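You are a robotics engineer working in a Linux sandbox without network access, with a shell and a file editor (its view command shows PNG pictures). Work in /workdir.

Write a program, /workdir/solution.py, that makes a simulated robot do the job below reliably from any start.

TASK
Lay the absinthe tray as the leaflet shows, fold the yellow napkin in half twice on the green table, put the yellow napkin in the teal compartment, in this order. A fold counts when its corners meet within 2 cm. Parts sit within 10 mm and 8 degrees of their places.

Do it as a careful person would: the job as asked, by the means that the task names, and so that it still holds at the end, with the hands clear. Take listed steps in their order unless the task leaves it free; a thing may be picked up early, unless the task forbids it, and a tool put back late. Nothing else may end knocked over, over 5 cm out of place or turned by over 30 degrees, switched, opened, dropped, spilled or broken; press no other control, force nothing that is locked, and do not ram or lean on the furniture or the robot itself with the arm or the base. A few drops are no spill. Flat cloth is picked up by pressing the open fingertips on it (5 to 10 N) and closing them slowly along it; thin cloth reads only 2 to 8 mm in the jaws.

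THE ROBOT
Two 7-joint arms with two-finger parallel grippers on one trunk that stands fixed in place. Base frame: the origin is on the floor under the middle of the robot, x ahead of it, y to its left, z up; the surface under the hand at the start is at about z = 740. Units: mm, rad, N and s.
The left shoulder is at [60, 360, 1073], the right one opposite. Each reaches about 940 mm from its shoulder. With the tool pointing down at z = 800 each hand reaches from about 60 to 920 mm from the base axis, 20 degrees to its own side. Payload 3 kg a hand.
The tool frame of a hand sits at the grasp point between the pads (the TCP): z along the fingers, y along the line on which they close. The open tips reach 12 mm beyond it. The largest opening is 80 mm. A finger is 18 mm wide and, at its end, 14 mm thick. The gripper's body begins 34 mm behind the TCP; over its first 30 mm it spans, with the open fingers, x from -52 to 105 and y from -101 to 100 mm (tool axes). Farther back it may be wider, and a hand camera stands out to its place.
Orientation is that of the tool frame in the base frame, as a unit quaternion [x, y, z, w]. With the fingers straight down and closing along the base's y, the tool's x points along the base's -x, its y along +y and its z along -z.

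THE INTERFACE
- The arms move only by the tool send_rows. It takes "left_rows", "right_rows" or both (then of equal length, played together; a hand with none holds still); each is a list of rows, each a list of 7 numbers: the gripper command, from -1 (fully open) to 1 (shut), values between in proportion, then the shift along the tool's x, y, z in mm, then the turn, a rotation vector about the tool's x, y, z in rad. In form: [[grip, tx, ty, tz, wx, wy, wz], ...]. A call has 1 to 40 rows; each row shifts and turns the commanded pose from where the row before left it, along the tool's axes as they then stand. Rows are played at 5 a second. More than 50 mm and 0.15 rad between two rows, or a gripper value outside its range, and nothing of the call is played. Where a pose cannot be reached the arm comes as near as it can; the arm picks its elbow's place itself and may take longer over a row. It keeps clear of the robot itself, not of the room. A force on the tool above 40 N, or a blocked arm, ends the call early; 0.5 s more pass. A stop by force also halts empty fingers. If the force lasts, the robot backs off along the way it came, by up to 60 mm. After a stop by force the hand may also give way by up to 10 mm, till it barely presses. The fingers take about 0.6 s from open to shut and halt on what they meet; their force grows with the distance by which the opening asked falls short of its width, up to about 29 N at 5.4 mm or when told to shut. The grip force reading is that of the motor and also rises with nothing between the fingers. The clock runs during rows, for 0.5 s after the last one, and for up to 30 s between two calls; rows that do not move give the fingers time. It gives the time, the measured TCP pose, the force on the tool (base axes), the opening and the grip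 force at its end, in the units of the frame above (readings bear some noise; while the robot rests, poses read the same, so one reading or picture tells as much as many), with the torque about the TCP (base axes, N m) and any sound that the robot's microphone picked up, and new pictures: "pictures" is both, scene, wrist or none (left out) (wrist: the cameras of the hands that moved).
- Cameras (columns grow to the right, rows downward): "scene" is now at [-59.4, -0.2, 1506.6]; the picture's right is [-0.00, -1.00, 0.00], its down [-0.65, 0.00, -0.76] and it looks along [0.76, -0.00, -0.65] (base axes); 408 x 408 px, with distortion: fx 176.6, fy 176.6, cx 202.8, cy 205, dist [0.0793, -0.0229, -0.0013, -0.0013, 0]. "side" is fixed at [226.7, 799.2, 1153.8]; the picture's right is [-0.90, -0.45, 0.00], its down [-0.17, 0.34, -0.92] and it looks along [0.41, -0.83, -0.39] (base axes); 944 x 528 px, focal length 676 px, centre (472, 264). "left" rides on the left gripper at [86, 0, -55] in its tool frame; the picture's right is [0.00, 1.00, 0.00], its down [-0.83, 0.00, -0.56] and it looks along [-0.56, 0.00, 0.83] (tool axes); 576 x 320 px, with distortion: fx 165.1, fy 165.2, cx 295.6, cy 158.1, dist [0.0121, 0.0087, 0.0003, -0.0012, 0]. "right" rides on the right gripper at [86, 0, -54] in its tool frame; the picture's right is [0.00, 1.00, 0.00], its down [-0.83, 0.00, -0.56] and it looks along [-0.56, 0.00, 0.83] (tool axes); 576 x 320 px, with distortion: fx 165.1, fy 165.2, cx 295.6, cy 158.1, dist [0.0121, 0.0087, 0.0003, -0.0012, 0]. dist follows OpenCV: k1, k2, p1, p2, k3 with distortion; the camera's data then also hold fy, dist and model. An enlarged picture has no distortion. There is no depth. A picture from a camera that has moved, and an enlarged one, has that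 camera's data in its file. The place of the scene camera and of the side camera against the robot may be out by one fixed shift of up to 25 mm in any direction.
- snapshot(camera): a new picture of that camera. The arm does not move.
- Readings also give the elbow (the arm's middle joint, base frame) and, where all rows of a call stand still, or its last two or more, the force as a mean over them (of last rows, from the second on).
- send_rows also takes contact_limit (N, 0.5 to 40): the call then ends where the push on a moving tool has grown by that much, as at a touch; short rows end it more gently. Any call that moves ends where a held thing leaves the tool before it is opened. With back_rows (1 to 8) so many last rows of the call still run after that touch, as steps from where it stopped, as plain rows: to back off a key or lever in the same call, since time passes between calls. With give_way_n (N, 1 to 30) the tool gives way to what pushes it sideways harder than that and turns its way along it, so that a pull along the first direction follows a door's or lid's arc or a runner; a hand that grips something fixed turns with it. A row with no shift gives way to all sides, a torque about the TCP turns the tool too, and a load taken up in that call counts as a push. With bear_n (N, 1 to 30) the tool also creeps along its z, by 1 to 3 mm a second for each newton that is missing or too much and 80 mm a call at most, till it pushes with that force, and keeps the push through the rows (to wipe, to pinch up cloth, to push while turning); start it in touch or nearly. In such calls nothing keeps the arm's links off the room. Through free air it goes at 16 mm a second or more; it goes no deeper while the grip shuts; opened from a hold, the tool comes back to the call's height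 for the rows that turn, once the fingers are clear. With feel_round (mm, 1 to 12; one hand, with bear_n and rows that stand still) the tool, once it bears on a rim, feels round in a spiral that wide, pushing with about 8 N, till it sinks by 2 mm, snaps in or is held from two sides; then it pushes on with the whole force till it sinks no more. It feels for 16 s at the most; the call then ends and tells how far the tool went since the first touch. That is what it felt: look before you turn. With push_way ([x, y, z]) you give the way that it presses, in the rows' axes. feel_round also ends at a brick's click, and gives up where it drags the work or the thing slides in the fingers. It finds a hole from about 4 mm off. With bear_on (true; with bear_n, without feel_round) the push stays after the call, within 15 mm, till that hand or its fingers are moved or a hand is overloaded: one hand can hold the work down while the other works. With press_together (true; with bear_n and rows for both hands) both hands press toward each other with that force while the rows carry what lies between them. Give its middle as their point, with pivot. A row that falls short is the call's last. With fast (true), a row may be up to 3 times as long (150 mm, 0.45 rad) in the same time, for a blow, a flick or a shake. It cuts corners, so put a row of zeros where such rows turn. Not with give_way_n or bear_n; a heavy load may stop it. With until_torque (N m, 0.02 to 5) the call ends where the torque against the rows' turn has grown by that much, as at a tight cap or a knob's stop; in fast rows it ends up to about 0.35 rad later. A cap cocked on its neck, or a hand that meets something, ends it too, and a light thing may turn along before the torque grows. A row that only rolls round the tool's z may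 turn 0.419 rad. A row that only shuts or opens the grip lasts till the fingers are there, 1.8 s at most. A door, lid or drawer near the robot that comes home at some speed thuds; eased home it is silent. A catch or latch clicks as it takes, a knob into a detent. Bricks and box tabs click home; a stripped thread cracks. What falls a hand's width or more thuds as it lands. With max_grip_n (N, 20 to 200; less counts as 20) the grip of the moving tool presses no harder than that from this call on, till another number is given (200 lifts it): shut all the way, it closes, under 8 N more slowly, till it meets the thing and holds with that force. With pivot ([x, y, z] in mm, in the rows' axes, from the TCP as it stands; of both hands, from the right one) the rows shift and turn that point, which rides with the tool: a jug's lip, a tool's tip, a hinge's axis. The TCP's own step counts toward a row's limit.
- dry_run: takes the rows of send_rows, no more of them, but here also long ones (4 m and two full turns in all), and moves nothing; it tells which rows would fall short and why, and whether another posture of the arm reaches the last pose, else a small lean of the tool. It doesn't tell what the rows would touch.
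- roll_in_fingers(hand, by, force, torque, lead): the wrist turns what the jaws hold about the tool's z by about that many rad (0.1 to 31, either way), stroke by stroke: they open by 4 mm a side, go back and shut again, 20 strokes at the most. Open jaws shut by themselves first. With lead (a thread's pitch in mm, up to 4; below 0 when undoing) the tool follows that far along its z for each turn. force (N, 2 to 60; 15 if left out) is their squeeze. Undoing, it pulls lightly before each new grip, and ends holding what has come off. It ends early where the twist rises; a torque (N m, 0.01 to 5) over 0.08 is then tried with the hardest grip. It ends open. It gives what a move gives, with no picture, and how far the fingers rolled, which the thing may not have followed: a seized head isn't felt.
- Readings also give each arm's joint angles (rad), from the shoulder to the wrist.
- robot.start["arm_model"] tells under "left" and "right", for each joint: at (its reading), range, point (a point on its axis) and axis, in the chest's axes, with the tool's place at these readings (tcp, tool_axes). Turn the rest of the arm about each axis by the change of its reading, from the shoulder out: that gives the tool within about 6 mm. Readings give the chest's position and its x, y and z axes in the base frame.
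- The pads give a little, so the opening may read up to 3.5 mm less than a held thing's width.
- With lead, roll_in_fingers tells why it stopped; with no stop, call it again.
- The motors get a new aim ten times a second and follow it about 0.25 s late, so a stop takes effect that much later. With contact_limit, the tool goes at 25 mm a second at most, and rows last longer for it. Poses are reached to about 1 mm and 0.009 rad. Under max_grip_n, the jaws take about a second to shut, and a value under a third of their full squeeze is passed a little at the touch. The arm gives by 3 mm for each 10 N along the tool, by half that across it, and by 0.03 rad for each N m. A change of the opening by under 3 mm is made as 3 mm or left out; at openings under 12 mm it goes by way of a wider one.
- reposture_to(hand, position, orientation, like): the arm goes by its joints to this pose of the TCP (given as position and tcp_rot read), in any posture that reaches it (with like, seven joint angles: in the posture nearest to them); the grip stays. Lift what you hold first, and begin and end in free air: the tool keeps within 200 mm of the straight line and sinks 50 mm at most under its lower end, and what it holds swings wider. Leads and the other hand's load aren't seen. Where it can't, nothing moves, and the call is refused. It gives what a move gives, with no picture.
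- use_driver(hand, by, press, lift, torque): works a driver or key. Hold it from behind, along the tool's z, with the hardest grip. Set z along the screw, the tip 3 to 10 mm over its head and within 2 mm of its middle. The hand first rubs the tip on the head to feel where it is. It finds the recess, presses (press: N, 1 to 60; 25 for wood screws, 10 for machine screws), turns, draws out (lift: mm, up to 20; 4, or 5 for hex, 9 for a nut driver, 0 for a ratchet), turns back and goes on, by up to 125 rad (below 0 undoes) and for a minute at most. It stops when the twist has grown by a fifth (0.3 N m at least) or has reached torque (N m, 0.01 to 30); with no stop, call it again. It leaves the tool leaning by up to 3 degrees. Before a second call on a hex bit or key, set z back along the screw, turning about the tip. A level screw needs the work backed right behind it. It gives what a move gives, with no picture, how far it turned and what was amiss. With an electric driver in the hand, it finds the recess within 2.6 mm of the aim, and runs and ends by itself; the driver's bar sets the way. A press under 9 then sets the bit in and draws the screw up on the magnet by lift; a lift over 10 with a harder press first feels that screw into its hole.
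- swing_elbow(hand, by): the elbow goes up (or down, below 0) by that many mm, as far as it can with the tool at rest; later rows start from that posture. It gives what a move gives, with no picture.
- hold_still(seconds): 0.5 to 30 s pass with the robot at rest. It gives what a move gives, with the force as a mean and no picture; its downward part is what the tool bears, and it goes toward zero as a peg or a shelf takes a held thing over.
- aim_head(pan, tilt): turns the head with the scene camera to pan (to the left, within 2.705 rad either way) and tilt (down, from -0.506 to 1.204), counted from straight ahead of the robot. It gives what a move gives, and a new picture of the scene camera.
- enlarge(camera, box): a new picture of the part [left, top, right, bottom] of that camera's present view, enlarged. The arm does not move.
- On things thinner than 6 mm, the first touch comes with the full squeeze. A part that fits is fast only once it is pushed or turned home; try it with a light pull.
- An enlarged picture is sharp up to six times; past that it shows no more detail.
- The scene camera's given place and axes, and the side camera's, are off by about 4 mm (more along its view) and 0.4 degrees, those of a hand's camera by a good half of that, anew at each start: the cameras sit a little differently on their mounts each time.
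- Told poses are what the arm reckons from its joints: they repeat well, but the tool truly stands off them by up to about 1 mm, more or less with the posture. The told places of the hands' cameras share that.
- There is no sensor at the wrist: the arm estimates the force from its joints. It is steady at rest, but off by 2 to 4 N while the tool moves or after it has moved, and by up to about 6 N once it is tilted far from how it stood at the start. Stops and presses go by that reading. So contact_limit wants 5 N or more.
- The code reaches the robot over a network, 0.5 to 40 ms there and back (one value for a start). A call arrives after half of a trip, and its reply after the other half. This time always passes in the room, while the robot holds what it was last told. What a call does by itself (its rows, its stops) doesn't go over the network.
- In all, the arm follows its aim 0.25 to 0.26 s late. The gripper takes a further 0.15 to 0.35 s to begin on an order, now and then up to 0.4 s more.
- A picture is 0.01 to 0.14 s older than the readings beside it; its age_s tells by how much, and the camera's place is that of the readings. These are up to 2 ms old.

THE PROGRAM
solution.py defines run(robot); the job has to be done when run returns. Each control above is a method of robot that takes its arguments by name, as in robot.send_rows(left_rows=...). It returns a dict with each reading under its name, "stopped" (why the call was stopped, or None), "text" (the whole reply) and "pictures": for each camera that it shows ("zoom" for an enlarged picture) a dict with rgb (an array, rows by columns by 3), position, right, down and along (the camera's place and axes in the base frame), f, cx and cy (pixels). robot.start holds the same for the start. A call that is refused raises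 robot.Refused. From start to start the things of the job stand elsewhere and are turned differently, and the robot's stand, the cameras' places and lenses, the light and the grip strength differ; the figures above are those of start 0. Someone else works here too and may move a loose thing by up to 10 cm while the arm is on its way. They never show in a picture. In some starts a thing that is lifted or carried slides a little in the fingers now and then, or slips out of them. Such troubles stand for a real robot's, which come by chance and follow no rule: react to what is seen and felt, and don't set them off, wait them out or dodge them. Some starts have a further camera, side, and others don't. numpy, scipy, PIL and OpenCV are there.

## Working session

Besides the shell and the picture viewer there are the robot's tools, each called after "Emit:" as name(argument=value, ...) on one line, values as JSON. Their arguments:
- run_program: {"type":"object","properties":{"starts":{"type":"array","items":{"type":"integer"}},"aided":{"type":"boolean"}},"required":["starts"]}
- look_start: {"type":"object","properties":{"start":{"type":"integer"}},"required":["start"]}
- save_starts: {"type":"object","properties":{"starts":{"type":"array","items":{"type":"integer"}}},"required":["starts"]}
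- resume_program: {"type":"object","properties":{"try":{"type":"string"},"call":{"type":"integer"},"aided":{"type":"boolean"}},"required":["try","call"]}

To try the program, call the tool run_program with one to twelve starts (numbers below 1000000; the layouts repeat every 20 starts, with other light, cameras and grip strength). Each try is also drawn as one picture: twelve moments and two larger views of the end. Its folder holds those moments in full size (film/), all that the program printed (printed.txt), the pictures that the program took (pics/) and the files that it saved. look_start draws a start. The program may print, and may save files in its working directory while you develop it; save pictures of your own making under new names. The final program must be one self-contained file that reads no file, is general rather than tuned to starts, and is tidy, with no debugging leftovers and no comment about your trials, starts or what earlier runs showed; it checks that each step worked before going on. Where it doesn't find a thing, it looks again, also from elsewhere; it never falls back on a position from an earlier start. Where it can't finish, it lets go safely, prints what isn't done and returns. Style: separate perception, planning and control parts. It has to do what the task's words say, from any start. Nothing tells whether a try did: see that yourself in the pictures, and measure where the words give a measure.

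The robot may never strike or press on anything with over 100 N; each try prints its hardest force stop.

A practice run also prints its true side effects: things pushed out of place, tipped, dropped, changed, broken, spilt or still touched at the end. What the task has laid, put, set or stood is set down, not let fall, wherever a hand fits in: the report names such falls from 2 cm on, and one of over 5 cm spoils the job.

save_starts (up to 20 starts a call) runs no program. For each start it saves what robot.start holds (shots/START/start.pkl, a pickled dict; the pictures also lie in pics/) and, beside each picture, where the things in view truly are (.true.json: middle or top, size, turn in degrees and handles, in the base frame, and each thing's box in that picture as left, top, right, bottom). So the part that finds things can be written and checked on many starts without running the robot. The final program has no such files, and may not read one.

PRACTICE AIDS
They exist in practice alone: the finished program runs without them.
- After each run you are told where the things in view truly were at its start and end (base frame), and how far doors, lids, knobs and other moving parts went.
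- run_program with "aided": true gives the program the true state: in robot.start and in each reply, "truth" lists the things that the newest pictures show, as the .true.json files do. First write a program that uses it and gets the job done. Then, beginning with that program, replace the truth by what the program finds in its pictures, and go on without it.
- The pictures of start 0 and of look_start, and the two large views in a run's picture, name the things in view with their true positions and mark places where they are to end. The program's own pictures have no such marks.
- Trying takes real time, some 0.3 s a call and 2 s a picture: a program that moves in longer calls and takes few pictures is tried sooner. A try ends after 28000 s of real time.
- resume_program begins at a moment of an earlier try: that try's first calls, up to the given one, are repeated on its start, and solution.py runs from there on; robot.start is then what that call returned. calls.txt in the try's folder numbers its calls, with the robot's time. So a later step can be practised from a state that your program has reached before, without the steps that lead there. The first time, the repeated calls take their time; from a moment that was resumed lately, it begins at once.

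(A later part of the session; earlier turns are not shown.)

```bash
cd /workdir && cat src/6_cloth*; cat dev/trace.py; cat dev/z.py; ls dev
```

```text
class NapkinFolder:
    """Folds the napkin twice and takes it to the tray."""

    def __init__(self, worker):
        self.worker, self.arms, self.eyes = worker, worker.arms, worker.eyes
        self.scene, self.planner = worker.scene, ClothPlanner(worker.planner)
        self.loose_way = 45 * DEG  # in which the corners of the folded napkin point

    def look_at_napkin(self, hand, yaw, height):
        self.worker.look_from_above(hand, self.eyes.napkin.mean(axis=0), yaw, height)

    def holds(self, way):
        """The frame midway between the hands, and their poses in it."""
        poses = {hand: self.arms.pose(hand) for hand in HANDS}
        frame = np.array([*(poses['left'] + poses['right'])[:3] / 2, way])
        return frame, {hand: seen_from(frame, pose) for hand, pose in poses.items()}

    def postures(self):
        return {hand: (self.arms.pose(hand), self.arms.angles(hand)) for hand in HANDS}

    def carry(self, frames, holds, **options):
        self.arms.move(pair_paths(frames, holds), slack=12, **options)

    def let_go(self, opening):
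        self.arms.jaws(HANDS, opening, jaw_step=15, rest=0 if opening < 40 else 2)
        self.arms.nudge({hand: UP * 60 for hand in HANDS})
        self.arms.nudge({hand: UP * 120 for hand in HANDS})

    def check_pinches(self, least):
        """Lets the cloth down again unless each hand has enough of it."""
        if any(self.arms.opening(hand) < thickness for hand, thickness in least.items()):
            self.arms.nudge({hand: UP * (TABLE + 18 - self.arms.pose(hand)[2]) for hand in HANDS},
                            step=10)
            self.let_go(30)
            return False
        return True

    def slide_flat(self, corners, slide):
        """Draws the flat napkin sideways under the open fingertips."""
        arms, hand = self.arms, 'left' if slide > 0 else 'right'
        frame, holds = self.planner.side_pinches(corners)
        pose = wound(hand, placed(frame, holds[hand]))
        self.worker.park(OTHER[hand])
        self.worker.travel(hand, shifted(pose, UP * 50), 80)
        arms.move({hand: [shifted(pose, UP * 6)]}, step=25, rest=2)
        arms.press(hand, 5, TABLE + 13.5)
        arms.nudge({hand: slide * heading(frame[3] + math.pi / 2)}, step=8, bear_n=5)
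        arms.nudge({hand: UP * 80}, step=20)
        self.eyes.napkin = corners + [0, slide, 0]

    def fold_first(self):
        arms = self.arms
        self.look_at_napkin('left', 0, 380)
        self.eyes.lying('left', 0)
        corners = self.eyes.napkin
        self.eyes.measure_edge('left', corners[:, 1].mean())
        slide = self.planner.room_making(corners)
        if slide:
            self.slide_flat(corners, slide)
            return False
        frame, holds = self.planner.side_pinches(corners)
        for hand, path in pair_paths([shifted(frame, UP * 190)], holds).items():
            self.worker.travel(hand, path[0], 60)
        frame, holds = self.planner.side_pinches(self.eyes.napkin_sides())
        laying = self.planner.first_laying(holds, self.postures())
        self.carry([shifted(frame, UP * 50), shifted(frame, UP * 4)], holds, step=30)
        arms.wait(HANDS, 6, bear_n=7)
        arms.jaws(HANDS, 0, jaw_step=4, rest=0, bear_n=7)
        arms.wait(HANDS, 3)
        frame, holds = self.holds(frame[3])
        arms.nudge({hand: UP * 30 for hand in HANDS}, step=15)
        if not self.check_pinches({'left': 0.5, 'right': 0.5}):
            return False
        hanging = shifted(frame, UP * 172)
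        self.carry([hanging], holds, step=15)
        self.carry([(hanging + laying[0]) / 2, laying[0]], holds, step=20, turn=0.08, rest=3)
        self.carry(laying[1:], holds, step=48)
        self.let_go(30)
        self.eyes.napkin = placed(laying[-1], lattice((-130, 20), (-150, 150), (-18,)))
        return True

    def clamp(self, tips, thinnest):
        """Takes what overhangs the table's edge, each hand at its tip; False if it is missed."""
        arms = self.arms
        for lean in np.array(LEANS) * DEG:
            clamps = {hand: self.planner.edge_clamp(hand, tip, lean) for hand, tip in tips.items()}
            if all(arms.can_follow(hand, shifted(approach + closing, (-5, 0, 0)))
                   for hand, (approach, closing) in clamps.items()):
                break
        else:
            raise Trouble('the napkin cannot be reached at the edge of the table')
        approach, closing = ({hand: clamp[part] for hand, clamp in clamps.items()} for part in (0, 1))
        arms.move(approach, step=25)
        arms.play(closing, step=4, jaw_step=6)
        arms.play({hand: path[-1:] for hand, path in closing.items()}, step=4, jaw_step=6, rest=4)
        if all(arms.opening(hand) > thinnest for hand in tips):
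            return True
        arms.play({hand: closing[hand][::-1] + approach[hand][::-1] for hand in tips},
                  step=10, jaw_step=10)
        return False

    def fold_second(self):
        arms, eyes, planner = self.arms, self.eyes, self.planner
        self.look_at_napkin('left', 0, 330)
        eyes.lying('left', 1)
        tips = {}
        for (hand, side), corner in zip(SIDE.items(), eyes.napkin):
            lookout = pose_at(corner + (60, 16 * side, 170), -side * math.pi / 2)
            self.worker.travel(hand, lookout, 80)
            tips[hand] = eyes.corner(hand, corner, side * 135 * DEG) - (0, side * TUNE['inset'], 0)
        eyes.measure_edge('left', tips['left'][1] + 60)
        flap = self.scene['table'][0] - tips['left'][0] + 7
        if not self.clamp(tips, 1.0):
            return False
        spacing = distance(*tips.values()) + 2 * TUNE['stretch']
        end = planner.drawn_end(eyes.napkin)
        inset = -seen_from(end, tips['left'])[1] - TUNE['stretch']
        arms.nudge({hand: UP * 15 for hand in HANDS})
        arms.move(planner.folding(end, inset, spacing, planner.RAISING), step=14, rest=1, slack=10)
        end = placed(eyes.strip_end(end), (TUNE['aim'] - flap, 0, 0, 0))
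        arms.move(planner.folding(end, TUNE['gap'], spacing, planner.LOWERING), step=10, rest=1, slack=10)
        self.let_go(72)
        eyes.napkin = placed(end, lattice((flap, flap - 150), (0, -150), (3,)))
        return True

    def come_astride(self, loose, closed):
        """Sets the left hand's fingers down behind the closed corner."""
        pose = self.planner.astride(loose, closed, -8)
        self.worker.travel('left', shifted(pose, UP * 50), 44)
        self.arms.move({'left': [shifted(pose, UP * 8)]}, step=25)
        self.arms.move({'left': [pose]}, step=4)

    def leave_corner(self):
        away = placed(self.arms.pose('left')[:4], (15, 0, 0, 0, 0, 0))
        self.arms.move({'left': [away, shifted(away, UP * 100)]}, step=20)

    def turn_round(self, loose, closed):
        path = self.planner.turning(loose, closed)
        self.come_astride(loose, closed)
        self.arms.move({'left': path[:1]}, step=4)
        self.arms.move({'left': path[1:]}, step=16, slack=10)
        self.leave_corner()
        self.eyes.napkin, self.loose_way = path[-1][None, :3] - (90, 0, 10), math.pi

    def push_to_edge(self, loose, closed):
        """Slides the folded napkin, by its closed corner, till the loose corners overhang."""
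        aim = self.scene['table'][0] - 36
        if loose[0] < aim + 6:
            return loose
        self.come_astride(loose, closed)
        offset = loose - self.eyes.loose_tips(loose)[0]
        pose, back = self.planner.astride(loose, closed, 13), unit(closed - loose)
        for most in (400, 25, 10):
            missing = min(most, (loose[0] - aim) / back[0])
            if missing < 3:
                break
            pose, loose = shifted(pose, -missing * back), loose - missing * back
            self.arms.move({'left': [pose]}, step=8)
            seen = self.eyes.loose_tips(loose)[0] + offset
            if distance(seen, loose) < 40:
                loose = seen
        self.leave_corner()
        self.eyes.napkin = np.array([loose, pose[:3]])
        return loose

    def take_corners(self, loose):
        """Takes all four loose corners at the table's edge; False if they are missed."""
        lookout = pose_at((self.scene['table'][0] + 25, loose[1], TABLE + 150), math.pi / 2)
        self.worker.park('left')
        self.worker.travel('right', lookout, 80)
        self.eyes.measure_edge('right', loose[1] - 40)
        tip = self.eyes.corner('right', np.array([*loose[:2], TABLE + 1]), math.pi)
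        return tip[0] < self.scene['table'][0] - 25 and self.clamp({'right': tip}, 2.5)

    def stow(self):
        arms = self.arms
        self.look_at_napkin('left', 0, 300)
        loose, closed = self.eyes.folded_napkin('left', self.loose_way)
        if abs(bearing(closed - loose)) > 20 * DEG:
            self.turn_round(loose, closed)
            return False
        path = self.planner.tray_laying(bearing(closed - loose))
        if not self.take_corners(self.push_to_edge(loose, closed)):
            return False
        arms.move({'right': self.planner.peeling(arms.pose('right'), 250)}, step=15, rest=2, slack=15)
        self.worker.travel('right', path[0], load=self.planner.HANGING, step=25)
        arms.wait(['right'], 3)
        if not arms.holds('right'):
            raise Trouble('the napkin has slipped from the fingers')
        arms.move({'right': path[1:]}, step=15, slack=10)
        arms.play({'right': [np.append(path[-1], 76)]}, rest=4)
        arms.play({'right': [shifted(path[-1], UP * 60)]}, step=10)
        self.worker.look_from_above('right', placed(self.scene['tray'], COMPARTMENT), 0, 320)
        if not self.eyes.napkin_in_tray('right'):
            raise Unfinished('the napkin is not seen lying within the compartment')
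        return True


def run(robot):
    worker = Worker(robot)
    layer, folder = TrayLayer(worker), NapkinFolder(worker)
    steps = [('laying the tray', layer.lay_next, 40),
             ('the first fold', folder.fold_first, 6),
             ('the second fold', folder.fold_second, 4),
             ('putting the napkin in the teal compartment', folder.stow, 6)]
    try:
        worker.survey()
        while steps:
            worker.persist(*steps[0][1:])
            steps.pop(0)
    except (Unfinished, robot.Refused) as reason:
        print(f"Not done: {', '.join(step[0] for step in steps)} ({reason})")
    worker.let_go_safely()

# ---- dev tracing
import pickle, os, time, traceback
KEYS = dict(carafe='carafe', saucer='saucer', glass='glass', spoon='slotted spoon', cube='cube', rest='rest', tray='tray', leaflet='leaflet', table='table', napkin='napkin')
def log(*a):
    open('log.txt', 'a').write(' '.join(np.array2string(x, precision=1, suppress_small=True, separator=',').replace(' ', '').replace('\n', '') if isinstance(x, np.ndarray) else '%.2f' % x if isinstance(x, float) else str(x) for x in a) + ' #%d\n' % getattr(DEV, 'calls', 0))
def true_frames(truth):
    out = {}
    for t in truth or []:
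        for k, e in KEYS.items():
            if not t['name'].endswith(e): continue
            if k == 'napkin': out[k] = np.array(t['own_corners']); out['napkin_c'] = np.array(t['centre']); continue
            if k == 'table': out[k] = np.array([t['top'][0] - 350, t['top'][1], 740, 0.]); continue
            yaw = t['yaw'] * DEG + dict(spoon=math.pi, rest=math.pi / 2, leaflet=math.pi / 2).get(k, 0)
            f = np.array([*t['centre'][:2], t['foot_top_z'][0], wrap(yaw)])
            if k == 'leaflet': f = placed(f, (-96.5, 0, 0, 0))
            out[k] = f
    return out
class DEV: truth = {}; n = 0; w = None; tag = ''; raw = []
def variant(tag):
    for i in range(999):
        try: os.mkdir('/tmp/var_%s_%d' % (tag, i)); return i
        except FileExistsError: pass
def hook(cls, name, before=None, after=None):
    f = getattr(cls, name)
    def g(self, *a, **k):
        if before: before(self, *a, **k)
        t = time.process_time(); r = f(self, *a, **k); DEV.cpu = time.process_time() - t
        if after: after(self, r, *a, **k)
        return r
    setattr(cls, name, g)
def _shoot(self, box):
    r = self.robot.enlarge(camera=self.name, box=list(map(float, box))); z = dict(r['pictures']['zoom']); DEV.raw = r.get('truth') or []; DEV.truth.update(true_frames(DEV.raw))
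    os.makedirs('v', exist_ok=True); z['rgb'] = cv2.imencode('.png', z['rgb'])[1]; hand = self.name in HANDS
    pickle.dump(dict(pic=z, hand=self.name, tag=DEV.tag, truth=dict(DEV.truth), seen=list(true_frames(DEV.raw)), raw=DEV.raw, pose=self.stance()[0] if hand else None, opening=self.stance()[1] if hand else None, scene={k: v.copy() for k, v in DEV.w.scene.items()}), open('v/%03d_%s.pkl' % (DEV.n, DEV.tag), 'wb')); DEV.n += 1
    return r['pictures']['zoom']
Camera.shoot = _shoot
def err(name, f):
    if name not in DEV.truth: return f
    d = f - DEV.truth[name]; d[3] = wrap(d[3], 2 * math.pi / SYMMETRY.get(name, 2 if name == 'rest' else 1)) / DEG * (SYMMETRY.get(name) != 24)
    return d * [1, name != 'table', 1, 1]
def nap(tag, *more):
    if 'napkin' not in DEV.truth: return log('NAP', tag, *more)
    C = DEV.truth['napkin']; L = seen_from([*C.mean(0), bearing(DEV.truth['napkin_c'] - C.mean(0)) + 45 * DEG], C)
    log('NAP', tag, 'S %.1f' % max(np.linalg.norm(a - b) for a in C for b in C), L[[0, 3, 2, 1], :2].round().astype(int), *more)
_locate = locate
def locate(name, *a):
    DEV.m = _locate(name, *a); return DEV.m
def settag(t): return lambda s, *a, **k: setattr(DEV, 'tag', t + ('_' + a[1] if t in ('find', 'hover') else ''))
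for n_, t_ in dict(glance='survey', look_at='find', has_moved='hover', lying='lying', napkin_sides='side', corner='corner', measure_edge='edge', loose_tips='tips', napkin_in_tray='end').items(): hook(Eyes, n_, settag(t_))
hook(Worker, '__init__', after=lambda s, r, *a: setattr(DEV, 'w', s))
hook(Eyes, 'confirm', after=lambda s, r, name, views, frame, reach, *a, **k: log('  see' if r else '  MISS', name, len(views), reach, 'fit', DEV.m.fit, 'err', err(name, DEV.m.frame), 'moved %.0f' % distance(frame, DEV.m.frame)))
hook(Eyes, 'recognise', after=lambda s, r, name, views: log('  rec' if r else '  NOTFOUND', name, 'fit', DEV.m.fit, 'err', err(name, s.scene.get(name, DEV.m.frame)), 'cpu', DEV.cpu))
hook(Eyes, 'has_moved', after=lambda s, r, hand, name: log('  HASMOVED' if r else '  stays', name, 'best', DEV.m.fit, err(name, DEV.m.frame), 'open', DEV.w.arms.opening(hand)))
hook(Eyes, 'napkin_sides', after=lambda s, r: log('NAP sides err', (r - DEV.truth.get('napkin', 0))[:, :2]))
def _lying(s, r, hand, folds):
    if folds == 1 and 'napkin' in DEV.truth: log('NAP strip %.2f' % (area(r) / 9e4), 'y %.0f' % s.napkin[:, 1].mean(), seen_from([*s.napkin[3], 0], DEV.truth['napkin'])[[0, 3, 2, 1], :2].round().astype(int), 'hang %.0f' % (DEV.truth['table'][0] - DEV.truth['napkin'][:, 0].min()))
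hook(Eyes, 'lying', after=_lying)
hook(Eyes, 'measure_edge', after=lambda s, r, *a: log('NAP edge err', err('table', s.scene['table'])[0]))
hook(Eyes, 'loose_tips', after=lambda s, r, p: nap('tips', 'seen %.1f' % np.linalg.norm(r - r[:, None], axis=-1).max(), 'n', len(r), 'x-F %.0f' % (r[0, 0] - s.scene['table'][0])))
hook(Eyes, 'folded_napkin', after=lambda s, r, *a: nap('folded', 'way %.0f' % (bearing(r[1] - r[0]) / DEG), 'B', seen_from(DEV.B, DEV.truth['napkin'])[[0, 3, 2, 1], :2].round().astype(int) if 'napkin' in DEV.truth and abs(bearing(r[1] - r[0])) > 1 else ''))
hook(Eyes, 'corner', after=lambda s, r, h, p, way: way == math.pi and nap('over', 'hang %.0f' % (s.scene['table'][0] - r[0]), 'y %.0f' % r[1]))
hook(Eyes, 'napkin_in_tray', after=lambda s, r, *a: nap('end', r, 'centre', (seen_from(DEV.truth['tray'], DEV.truth['napkin_c']) - COMPARTMENT) if 'napkin' in DEV.truth else '', 't', DEV.w.arms.reading['time_s']))
hook(NapkinFolder, 'check_pinches', before=lambda s, *a: log('NAP pinch', s.arms.opening('left'), s.arms.opening('right')))
hook(NapkinFolder, 'clamp', after=lambda s, r, *a: log('NAP clamp', r, *[s.arms.opening(h) for h in a[0]], 'lean %.0f' % (s.arms.pose('right')[5] / DEG), 'F', np.array(s.arms.reading['right_contact_force'])))
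hook(Planner, 'next_transfer', after=lambda s, m, name, n: log('PLAN', name, m.hand, 'cost %.1f' % m.cost, 'spot', m.spot, 'yaw %.0f pitch %.0f rel roll %.0f spin %.0f' % (wrap(m.grasp[3] + s.scene[name][3]) / DEG, m.grasp[4] / DEG, m.release[5] / DEG, m.spin / DEG), 'cpu %.1f' % DEV.cpu))
def _played(self, r, paths, **kw):
    for h, p in paths.items():
        e = self.pose(h)[:3] - p[-1][:3]
        if (r or np.linalg.norm(e) > 4) and 'bear_n' not in kw: log('  STOP', h, str(r)[:70], e, self.pose(h), self.angles(h), [t[:150] for t in self.reading['text'].split('\n') if 'short' in t])
hook(Arms, 'play', after=_played)
hook(Arms, 'reposture', after=lambda s, r, hand, pose, like: r or log('  REFUSED reposture', hand, pose))
def _inspected(s, r, move):
    n = move.name; T = DEV.truth
    e = seen_from(T['tray'], T[n]) - [*PLACES[n], 0] if n in T else np.zeros(4); e[3] = wrap(e[3], 2 * math.pi / SYMMETRY[n]) / DEG * (SYMMETRY[n] < 24)
    log('LAID' if r else 'OFF', n, 'misfit', float(s.planner.misfit(n)), 'true', e, 't', s.arms.reading['time_s'])
hook(TrayLayer, 'inspect', after=_inspected)
hook(ClothPlanner, 'first_laying', after=lambda s, r, *a: log('LANE F', s.scene['table'][0], r[-1][:2], 'later %.1f' % s.later_cost(r[-1][1] + 57), 'cpu %.1f' % DEV.cpu))
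_print = print
def print(*a, **k): _print(*a, **k); log('PRINT', *a)
hook(Arms, 'press', before=lambda s, hand, force, touch: log('NAP press', hand, force))
hook(Eyes, 'strip_end', before=settag('B'), after=lambda s, r, e: log('NAP B', seen_from(e, r)[:2], '%.1f' % ((r[3] - e[3]) / DEG), seen_from(r, DEV.truth['napkin'])[[0, 3], :2].round().astype(int) if 'napkin' in DEV.truth else '') or setattr(DEV, 'B', r))
hook(TrayLayer, 'measure_tray', before=lambda s: setattr(DEV, 'tag', 'rings'))
def hang(tag, s):
    DEV.tag = 'hang'; s.eyes.head.look(s.arms.pose('right')[:3] - UP * 80, 300); p = s.arms.pose('right')
    if 'napkin_c' in DEV.truth: log('NAP', tag, 'centre in hand', seen_from(p[:4], DEV.truth['napkin_c']), 'corners', seen_from(p[:4], DEV.truth['napkin'].mean(0)), 'lean', p[4:] / DEG)
def _wait(s, r, hands, rows, **k):
    if DEV.calls and list(hands) == ['right'] and s.opening('right') < 12 and 'cube' in DEV.w.laid + DEV.skip: hang('hanging', DEV.w); hang('hanging', DEV.w)
DEV.skip = []
hook(Arms, 'wait', after=_wait)
def _clamped(s, r, *a):
    if r and 'napkin' in DEV.truth: log('NAP diagonal %.1f' % (bearing(DEV.truth['napkin_c'] - DEV.truth['napkin'].mean(0)) / DEG), 'off %.1f' % (DEV.truth['napkin'].mean(0)[1] - s.arms.pose('right')[1]))
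hook(NapkinFolder, 'take_corners', after=_clamped)
def _laid(s, r, *a):
    if 'napkin' not in DEV.truth: return
    f = placed(DEV.truth['tray'], (*COMPARTMENT, 0)); c = seen_from(f, DEV.truth['napkin'].mean(0)); f[3] += round((bearing(c) - 45 * DEG) / (90 * DEG)) * 90 * DEG + 45 * DEG
    log('NAP lies centre', seen_from(f, DEV.truth['napkin_c']), 'corners', seen_from(f, DEV.truth['napkin'].mean(0)), 'way %.0f' % (wrap(f[3]) / DEG))
hook(Eyes, 'napkin_in_tray', after=_laid)
REPLAY = None
class Tape:
    """Records replies; with REPLAY = (folder, n) the first n calls are answered from that folder's tape."""
    def __init__(s, robot):
        s.robot, s.Refused, s.out, s.n = robot, robot.Refused, open('tape.pkl', 'wb'), 0
        s.src = REPLAY and open(REPLAY[0] + '/tape.pkl', 'rb'); s.start = s.keep(s.read() if REPLAY else robot.start)
    def read(s):
        r = pickle.load(s.src)
        if isinstance(r, dict):
            for p in r.get('pictures', {}).values(): p['rgb'] = cv2.imdecode(p['rgb'], 1)
        return r
    def keep(s, r):
        c = r if isinstance(r, str) else {**r, 'pictures': {k: {**p, 'rgb': cv2.imencode('.png', p['rgb'])[1]} for k, p in (r.get('pictures') or {}).items()}}
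        pickle.dump(c, s.out); s.out.flush(); return r
    def __getattr__(s, name):
        def call(**kw):
            s.n += 1; DEV.calls = s.n
            if REPLAY and s.n <= REPLAY[1]: r = s.read()
            else:
                try: r = getattr(s.robot, name)(**kw)
                except s.Refused as e: r = str(e)
            if isinstance(s.keep(r), str): raise s.Refused(r)
            return r
        return call
DEV.calls = 0
_run = run
def run(robot):
    try:
        if 'setup' in globals(): setup()
        _run(robot if os.path.isdir('/tmp/fake') and os.getcwd().startswith('/tmp/fake') else Tape(robot))
    except Exception: log(traceback.format_exc()); print('EXC')

# ---- cloth-only harness with real perception
def skip_tray(stow=True):
    TrayLayer.lay_next = lambda self: True; DEV.skip = ['cube']
    if not stow:
        def stow_(self):
            self.look_at_napkin('right', 0, 300); self.eyes.folded_napkin('right'); return True
        NapkinFolder.stow = stow_
def film(cams=('side',), span=330):
    def after(s, r, paths, **k):
        if DEV.filming and len(paths) == 2: snap('film', (s.pose('left') + s.pose('right'))[:3] / 2 * [1, 1, .5] + [0, 0, 370], span, cams)
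    DEV.filming = False; hook(Arms, 'play', after=after)
    hook(Eyes, 'strip', after=lambda *a: setattr(DEV, 'filming', True))
aided_eyes.py
b.sh
b_aided.sh
c1.py
c2.py
c3.py
c4.py
e1.py
e10.py
e11.py
e12.py
e13.py
e14.py
e15.py
e16.py
e17.py
e18.py
e19.py
e2.py
e20.py
e21.py
e22.py
e23.py
e24.py
e25.py
e26.py
e27.py
e28.py
e29.py
e3.py
e30.py
e31.py
e32.py
e33.py
e34.py
e35.py
e36.py
e37.py
e38.py
e4.py
e5.py
e6.py
e7.py
e8.py
e9.py
f2.py
fake.py
fk.sh
geo.py
h1.py
hand.py
k1.py
lib.py
logs.py
mont.py
off.py
p1.py
pk.py
plan_test.py
prof.py
pv.py
run.sh
snap.py
stat.py
strip.py
t_cl.py
t_find.py
t_head.py
t_head2.py
t_held.py
t_sp.py
t_surv.py
t_surv2.py
tape.py
tr.py
trace.py
v1.py
wid.py
x1.py
y.py
y1.py
y2.py
y3.py
y4.py
y5.py
ys.sh
z.py
z1.py
z2.py
z3.py
z4.py
zs.sh
```

```bash
cd /workdir && cat dev/fk.sh; cat dev/fake.py; cat dev/y5.py; cat dev/zs.sh; cat dev/z4.py; cat dev/snap.py; cat dev/b.sh
```

```text
rm -f /tmp/fake/log.txt; export OMP_NUM_THREADS=1; cd /workdir; bash dev/b.sh dev/trace.py; (python3 dev/fake.py 0 1 2 3 4 5 6 7 8 9 > /tmp/a.txt 2>&1 & python3 dev/fake.py 10 11 12 13 14 15 16 17 18 19 >/tmp/b.txt 2>&1; wait); cat /tmp/a.txt /tmp/b.txt | awk '/SHORT/{n++; if(n>2) next} !/SHORT|looking/{n=0} !/looking/{print}' | cut -c1-220
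grep PLAN /tmp/fake/log.txt | awk '{print $(NF-1)}' | sort -n | tail -8 | xargs;  grep clamp /tmp/fake/log.txt | awk '{print $6}' | xargs; grep PLAN /tmp/fake/log.txt | awk '$5>6{print $2,$5}' | xargs
"""kinematic rehearsal of the whole program with a joint-level arm model"""
import sys,os,pickle,time; sys.path[:0]=['/workdir','/workdir/dev']; os.makedirs('/tmp/fake',exist_ok=True); os.chdir('/tmp/fake')
from solution import *
import solution
from tr import truth
np.set_printoptions(precision=2,suppress=True,linewidth=200)
class Chain:
    def __init__(s,m): s.at=np.array(m['at']); s.P=np.array(m['point'])+[0,0,1073]; s.A=np.array([unit(a) for a in m['axis']]); s.tcp=np.array(m['tcp'])+[0,0,1073]; s.R=np.array(m['tool_axes']).T; s.range=np.array(m['range'])
    def fk(s,q):
        R=np.eye(3); t=np.zeros(3); P=[];A=[]
        for p,a,Ri in zip(s.P,s.A,Rotation.from_rotvec(s.A*(q-s.at)[:,None]).as_matrix()):
            P.append(R@p+t); A.append(R@a); t=t+R@(p-Ri@p); R=R@Ri
        x=R@s.tcp+t; P=np.array(P); A=np.array(A); s.pts=P
        return x,R@s.R,np.vstack([np.cross(A,x-P).T/1000,A.T])
    def step(s,q,X,RR,n=3):
        for i in range(n):
            x,R,J=s.fk(q); e=np.r_[(X-x)/1000,Rotation.from_matrix(RR@R.T).as_rotvec()]
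            d=J.T@np.linalg.solve(J@J.T+1e-4*np.eye(6),e); d*=min(1,.25/max(1e-9,np.abs(d).max())); q=np.clip(q+d,*s.range.T)
        return q
class Refused(Exception): pass
class Fake:
    Refused=Refused
    def __init__(s,k):
        s.start=pickle.load(open(f'/workdir/shots/{k}/start.pkl','rb')); s.T=list(truth(k).values()); s.start['truth']=s.T; s.r=dict(s.start); s.calls=0; s.rows=0; s.rep=0; s.thick=3
        s.C={h:Chain(s.start['arm_model'][h]) for h in HANDS}; s.hist=[]; s.tag=''; s.short=0
    def put(s,h,q):
        x,R,_=s.C[h].fk(q); s.r[h+'_joint angles']=q; s.r[h+'_position']=x; s.r[h+'_tcp_rot']=Rotation.from_matrix(R).as_quat(); s.r[h+'_elbow']=s.C[h].pts[3]; s.hist.append((s.tag,h,q.copy(),x,s.C[h].pts[3].copy()))
    def send_rows(s,**kw):
        s.calls+=1; s.r['text']=''; s.r['stopped']=None
        for h in HANDS:
            X=np.array(s.r[h+'_position']); R=Rotation.from_quat(s.r[h+'_tcp_rot']); q=np.array(s.r[h+'_joint angles'])
            for row in kw.get(h+'_rows',[]):
                assert np.linalg.norm(row[1:4])<=50 and np.linalg.norm(row[4:])<=.15,row
                for k in range(2):
                    q=s.C[h].step(q,X+R.apply(row[1:4])*(k+1)/2,(R*Rotation.from_rotvec(np.array(row[4:])*(k+1)/2)).as_matrix(),2+k)
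                X=X+R.apply(row[1:4]); R=R*Rotation.from_rotvec(row[4:]); s.put(h,q); s.r[h+'_opening']=max(s.thick,40*(1-row[0])); s.rows+=1
                if np.linalg.norm(X-s.r[h+'_position'])>6: s.r['text']='fall short'; s.short+=1; print('   SHORT',s.tag,h,q,X); break
        return dict(s.r)
    def dry_run(s,**kw):
        for h in HANDS:
            X=np.array(s.r[h+'_position']); R=Rotation.from_quat(s.r[h+'_tcp_rot']); q=np.array(s.r[h+'_joint angles'])
            for row in kw.get(h+'_rows',[]):
                for k in range(8): q=s.C[h].step(q,X+R.apply(row[1:4])*(k+1)/8,(R*Rotation.from_rotvec(np.array(row[4:])*(k+1)/8)).as_matrix(),3)
                X=X+R.apply(row[1:4]); R=R*Rotation.from_rotvec(row[4:])
                if np.linalg.norm(X-s.C[h].fk(q)[0])>2: return dict(text='fall short')
        return dict(text='')
    def reposture_to(s,hand,position,orientation,like):
        s.rep+=1; d=np.abs(np.array(like)-s.r[hand+'_joint angles']).max()
        q0=np.array(s.r[hand+'_joint angles']); q1=s.C[hand].step(np.array(like),np.array(position),Rotation.from_quat(orientation).as_matrix(),10); s.dev=max(getattr(s,'dev',0),np.linalg.norm(s.C[hand].fk((q0+q1)/2)[0]-position))
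        if d>1.5: print('   big reposture',s.tag,hand,np.array(s.r[hand+'_joint angles']),np.array(position))
        s.put(hand,s.C[hand].step(np.array(like),np.array(position),Rotation.from_quat(orientation).as_matrix(),30)); return dict(s.r)
class FakeEyes:
    def __init__(s,robot,arms):
        s.robot=robot; s.scene=true_frames(robot.T); s.napkin=s.scene.pop('napkin'); s.scene.pop('napkin_c'); s.arms=arms
        s.scene.setdefault('leaflet',np.array([s.scene['table'][0]+420,0,740,0.])); s.scene.setdefault('rest',placed(s.scene['spoon'],(-19,0,-18,math.pi/2)))
    def confirm(s,n,*a,**k):
        if n in GRIPS: s.robot.thick=9.1 if n=='spoon' else sum(GRIPS[n][2:])/2; s.robot.tag=n
        return True
    def lying(s,h,folds):
        s.robot.thick=3; s.robot.tag='fold%d'%(folds+1)
        if folds: F=s.scene['table'][0]; s.napkin=lattice((F-25,F+278),s.napkin.mean(0)[1]+np.array([72,-72]),(741,))[[0,1,3,2]]; log('lane y',s.napkin.mean(0)[1])
    def napkin_sides(s): return s.napkin
    def corner(s,h,P,way): return P
    def strip_end(s,e): return e
    def loose_tips(s,P): return np.array([P,P+[0,13.7,0]])
    def folded_napkin(s,h,way): s.robot.tag='stow' if way>2 else 'turn'; P=s.napkin.mean(0); return P+105*heading(way),P-105*heading(way)
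    def napkin_in_tray(s,h): return True
    def __getattr__(s,n): return lambda *a,**k: None
solution.Eyes=FakeEyes
_p=Worker.persist
def persist(self,step,tries): _p(self,step,min(tries,14))
Worker.persist=persist
if __name__=='__main__':
  for k in (map(int,sys.argv[1:]) if sys.argv[1:] else range(20)):
    r=Fake(k); t=time.time(); solution._run(r); out={}
    for tag,h,q,x,e in r.hist:
        m=np.minimum(q-r.C[h].range[:,0],r.C[h].range[:,1]-q); m[3]+=.2; j=m.argmin()
        if m[j]<out.get(tag,(9,))[0]: out[tag]=(m[j],h[0]+str(j+1))
    print(k,'calls',r.calls,'rows',r.rows,'rep',r.rep,'dev %.0f'%getattr(r,'dev',0),' '.join('%s:%.2f(%s)'%(t_[:8].replace(' ','_'),*v) for t_,v in out.items() if v[0]<.4),'j1/3/5 max',np.abs([h[2][[0,2,4]] for h in r.hist]).max(0),'%.0fs'%(time.time()-t),flush=True)
    pickle.dump(r.hist,open(f'h{k}.pkl','wb'))
def dry(arms, paths):
    rows = {h + '_rows': arms.rows(np.array([np.append(arms.pose(h), 80), *p])) for h, p in paths.items()}
    t = arms.robot.dry_run(**rows)['text']
    return 'ok' if 'fall short' not in t else t[0].upper() + ('a' if 'other arm' in t else 't' if 'meet' in t else 'r')
def run(robot):
    w = Worker(robot); w.survey(); f = NapkinFolder(w); arms = w.arms; F = w.scene['table'][0] = DEV.truth['table'][0]; ty = DEV.truth['table'][1]
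    for y0 in (-50, 10, 60, 100, 140):
        for look in (0, 20):
            tips = {h: np.array([F - 25, y0 + 64 * s, 741]) for h, s in SIDE.items()}
            try:
                for h in HANDS[::-1] if y0 == -50 else HANDS:
                    s = SIDE[h]; w.travel(h, pose_at(tips[h] + (60 - 1.5 * look, 25 * s, 170), -s * math.pi / 2, 0, -s * look * DEG), 80)
            except Trouble as e: log('F', F, 'y', y0, 'look', look, e); continue
            res = {}
            for lean in (32, 27, 22, 19, 16):
                res[lean] = dry(arms, {h: shifted(sum(f.planner.edge_clamp(h, tips[h], lean * DEG), []), (-5, 0, 0)) for h in HANDS})
            log('F', F, 'y', y0, 'look', look, res, arms.angles('left'))
            if look == 0 and (y0 == 100 and ty > 50 or y0 == 10 and F < 330):
                try:
                    f.clamp(tips, -1); log(' clamp', arms.angles('left'), arms.angles('right'))
                    end = np.array([min(620, F + 235), y0 + 72, TABLE, 0]); arms.nudge({hand: UP * 15 for hand in HANDS})
                    arms.move(f.planner.folding(end, 8, 130, f.planner.RAISING[:1]), step=14, rest=1, slack=10); log(' raised', arms.angles('left'), arms.angles('right'))
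                    arms.move(f.planner.folding(end, 8, 130, f.planner.RAISING[1:2]), step=14, rest=1, slack=10); log(' raised', arms.angles('left'), arms.angles('right'))
                except Trouble as e: log(e)
                arms.nudge({hand: UP * 80 + [0, 30 * SIDE[hand], 0] for hand in HANDS})
cd /workdir; date; for r in runs/$1*; do echo "${r##*start} $(grep -hE 'VARIANT' $r/log.txt | sed 's/ #.*//; s/VARIANT //') $(grep -hE "NAP (${2:-pinch|tent|folded|clamp|end})|Error|PRINT" $r/log.txt | sed 's/ #.*//; s/NAP //; s/ True centre.*//; s/ F \[.*//; s/span.*//' | tr '\n' '|' | cut -c1-${3:-420})"; done | sort -k2,2V
def hands_at(frame, half, waypoints, pitch=0):
    paths = {}
    for hand, side in SIDE.items():
        paths[hand] = [wound(hand, placed(frame, pinch_pose((x, y + side * half, z), 12, -side * math.pi / 2, pitch, -side * lean * DEG))) for x, y, z, lean in waypoints]
    return paths
def take_end(self):
    arms = self.arms
    self.look_at_napkin('left', 0, 330)
    strip, width = self.eyes.strip('left')
    tips = {hand: placed(strip, (0, side * (width / 2 - 9), 0)) for hand, side in SIDE.items()}
    for hand, side in SIDE.items():
        self.worker.travel(hand, pose_at((strip[0] + 60, tips[hand][1] + 25 * side, TABLE + 170), -side * math.pi / 2), 80)
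    self.scene['table'] = locate('table', [self.eyes.look(h, tips[h] + [20, 60 * SIDE[h], 0], 200) for h in HANDS], self.scene['table'], (12, 0), 0).frame
    log('NAP front', err('table', self.scene['table'])[0], 'hang', self.scene['table'][0] - strip[0])
    self.clamp(tips, 1.0)
    return strip, width / 2 - 9, self.scene['table'][0] - strip[0] - 6 - 4
def truth_in(tag, frame, point, span=330):
    snap(tag, point, span, ('side',))
    if 'napkin' in DEV.truth: log('NAP', tag, seen_from(frame, DEV.truth['napkin'])[[0, 3, 2, 1]].round().astype(int), DEV.w.arms.angles('left'))
def end_of(self, expected, sign):
    corners = {}
    DEV.tag = 'B'
    for hand, side in SIDE.items():
        corners[hand] = farthest(self.eyes.outline(hand, placed(expected, (0, 76 * side, 2)), 150), expected[3] + side * (90 - 45 * sign) * DEG)
    middle = (corners['left'] + corners['right']) / 2
    r = np.array([*middle[:2], TABLE, bearing(corners['left'] - corners['right']) - math.pi / 2])
    log('NAP B', seen_from(expected, r)[:2], '%.1f' % ((r[3] - expected[3]) / DEG), 'w %.1f' % distance(*corners.values()), seen_from(r, DEV.truth['napkin'])[[0, 3, 2, 1]].round().astype(int))
    return r
def fold_over(self):
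    arms = self.arms
    strip, half, flap = take_end(self)
    pull = np.clip(self.scene['table'][0] - 340, 0, 100) * DEV.pull
    end = np.array([*placed(strip, (303 - pull, 0, 0))[:2], TABLE, strip[3]]); mid = placed(end, (-130, 0, 40))
    if pull: arms.move(hands_at(end, half, [(flap - 303 + pull - 10, 0, 20, 15), (flap - 303 + 12, 0, 75, 10)]), step=12, rest=1, slack=10)
    else: arms.move(hands_at(end, half, [(-270, 0, 35, 18)]), step=12, slack=10)
    truth_in('a', end, mid)
    arms.move(hands_at(end, half, [(-225, 0, 80, 10), (-160, 0, 92, 0)]), step=15, slack=10); truth_in('b', end, mid)
    arms.move(hands_at(end, half, [(-90, 0, 75, -6)]), step=15, rest=1, slack=10); truth_in('c', end, mid)
    end = end_of(self, end, 1)
    arms.move(hands_at(end, half, [(-flap - 20, 0, 40, -10), (-flap, 0, 8, -12)]), step=10, rest=1, slack=10); truth_in('d', end, mid, 250)
    arms.jaws(HANDS, 70, jaw_step=15, rest=2); truth_in('e', end, mid, 250)
    arms.nudge({hand: UP * 60 for hand in HANDS}, step=15)
    arms.nudge({hand: UP * 120 + [-40, 40 * SIDE[hand], 0] for hand in HANDS}); truth_in('f', end, mid, 250)
    self.eyes.napkin = placed(end, lattice((0, -150), (-75, 75), (3,)))
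    return True
def folded(self, hand, way):
    self.look_at_napkin(hand, 0, 300); DEV.tag = 'folded'
    outline = self.eyes.outline(hand, self.eyes.napkin.mean(axis=0), 330); nap('folded')
    loose = farthest(outline, way)
    frame = np.append(loose, bearing(outline.mean(axis=0) - loose))
    local = seen_from(frame, outline)
    cuts = [local[np.abs(local[:, 0] - x) < 3, 1] for x in (130, 145, 160)]
    left, right = np.mean([(cut.max(), cut.min()) for cut in cuts], axis=0)
    return loose, placed(frame, (145 + (left - right) / 2, (left + right) / 2, 0))
def turn(self):
    arms, hand = self.arms, 'left'
    loose, closed = folded(self, hand, 45 * DEG)
    back = unit(closed - loose); pose = pose_at((*closed[:2], TABLE + 13.5), bearing(back))
    self.worker.travel(hand, shifted(pose, 8 * back + UP * 50), 44)
    arms.move({hand: [shifted(pose, 8 * back + UP * 8)]}, step=25)
    arms.move({hand: [shifted(pose, 8 * back), shifted(pose, -15 * back)]}, step=4)
    pivot = np.array([*placed(pose[:4], (-106, 0, 0))[:2] + DEV.R * heading(bearing(back) + (225 - DEV.tilt) * DEG)[:2], TABLE, 0])
    if DEV.pinch: arms.jaws([hand], 0, jaw_step=8); log('pinch', arms.opening(hand))
    held = seen_from(pivot, shifted(pose, -15 * back)); total = -bearing(back)
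    truth_in('t', pivot, pivot[:3], 300)
    for a, b in ((0, 1 / 3), (1 / 3, 2 / 3), (2 / 3, 1)):
        arms.move({hand: [wound(hand, placed(spun(pivot, t * total), held)) for t in np.linspace(a, b, 13)[1:]]}, step=12, slack=10)
        truth_in('t', spun(pivot, b * total), pivot[:3], 300); nap('turning')
    if DEV.pinch: arms.jaws([hand], 44, jaw_step=8)
    p = arms.pose(hand); arms.move({hand: [shifted(p, (15, 0, 0)), shifted(p, (15, 0, 100))]}, step=20)
    self.eyes.napkin = np.array([p[:3] - [90, 0, 10]])
    loose, closed = folded(self, hand, math.pi); log('NAP diag', bearing(closed - loose) / DEG)
    return True
def fold_z(self):
    arms, planner = self.arms, self.planner
    strip, half, flap = take_end(self)
    arms.move({hand: planner.peeling(arms.pose(hand), 300) for hand in HANDS}, step=15, rest=2, slack=15)
    end = np.array([self.scene['table'][0] + 70, strip[1], TABLE, 0]); mid = placed(end, (80, 0, 100))
    for k, sw in enumerate(DEV.swerves):
        if k: arms.move(hands_at(end, half, [(60, 0, 240, 0), (-10, -sw, 300, 0)]), step=25, slack=10)
        arms.move(hands_at(end, half, [(-30, -sw, 300, 0)]), step=20, rest=3, slack=10)
        if not k: truth_in('hang', end, mid)
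        arms.move(hands_at(end, half, [(-30, -sw, 282, 0), (30, 0, 228, 0), (170, 0, 130, 0)]), step=20, slack=10); truth_in('land%d' % sw, end, mid)
    arms.move(hands_at(end, half, [(225, 0, 70, 10)]), step=15, rest=1, slack=10)
    end = end_of(self, end, -1)
    arms.move(hands_at(end, half, [(160, 0, 88, 10), (90, 0, 72, 15)]), step=15, rest=1, slack=10); truth_in('c', end, mid)
    arms.move(hands_at(end, half, [(flap + 20, 0, 40, 20), (flap, 0, 8, 22)]), step=10, rest=1, slack=10); truth_in('d', end, mid, 250)
    arms.jaws(HANDS, 70, jaw_step=15, rest=2)
    arms.nudge({hand: UP * 60 for hand in HANDS}, step=15)
    arms.nudge({hand: UP * 120 + [0, 40 * SIDE[hand], 0] for hand in HANDS}); truth_in('f', end, mid, 250); nap('folded')
    return True
def setup():
    skip_tray(); v = variant('z4'); Worker.persist = lambda s, step, tries: step() or step(); LEANS[:] = [27, 22, 16]; TUNE['overhang'] = 22
    if v % 3 == 2:
        DEV.swerves = [(0, 20, -20, 0), (0, -20, 20, 0)][v // 3 % 2]; NapkinFolder.fold_second = fold_z; NapkinFolder.stow = lambda s: True; log('VARIANT Z', DEV.swerves)
    else:
        DEV.pull, DEV.pinch, DEV.R, DEV.tilt = [(1, 0, 60, 10), (1, 1, 32, 45), 0, (1, 0, 45, 25), (0.6, 0, 75, 0)][v % 6]
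        NapkinFolder.fold_second = fold_over; NapkinFolder.stow = turn; log('VARIANT A', DEV.pull, DEV.pinch, DEV.R, DEV.tilt)

def snap(tag, point, span, cams=('side', 'scene')):
    w = DEV.w; DEV.tag = tag; point = np.array(point[:3], float)
    for c in cams:
        if c in HANDS: w.eyes.look(c, point, span)
        elif c in w.arms.robot.start['pictures']: Camera(w.arms.robot, c).look(point, span)
#!/bin/bash
cd /workdir; cat src/0_head.py src/1_geometry.py src/2_perception.py src/3_planning.py src/3b_cloth_planning.py src/4_control.py src/5_task.py src/6_cloth.py "$@" > solution.py
```

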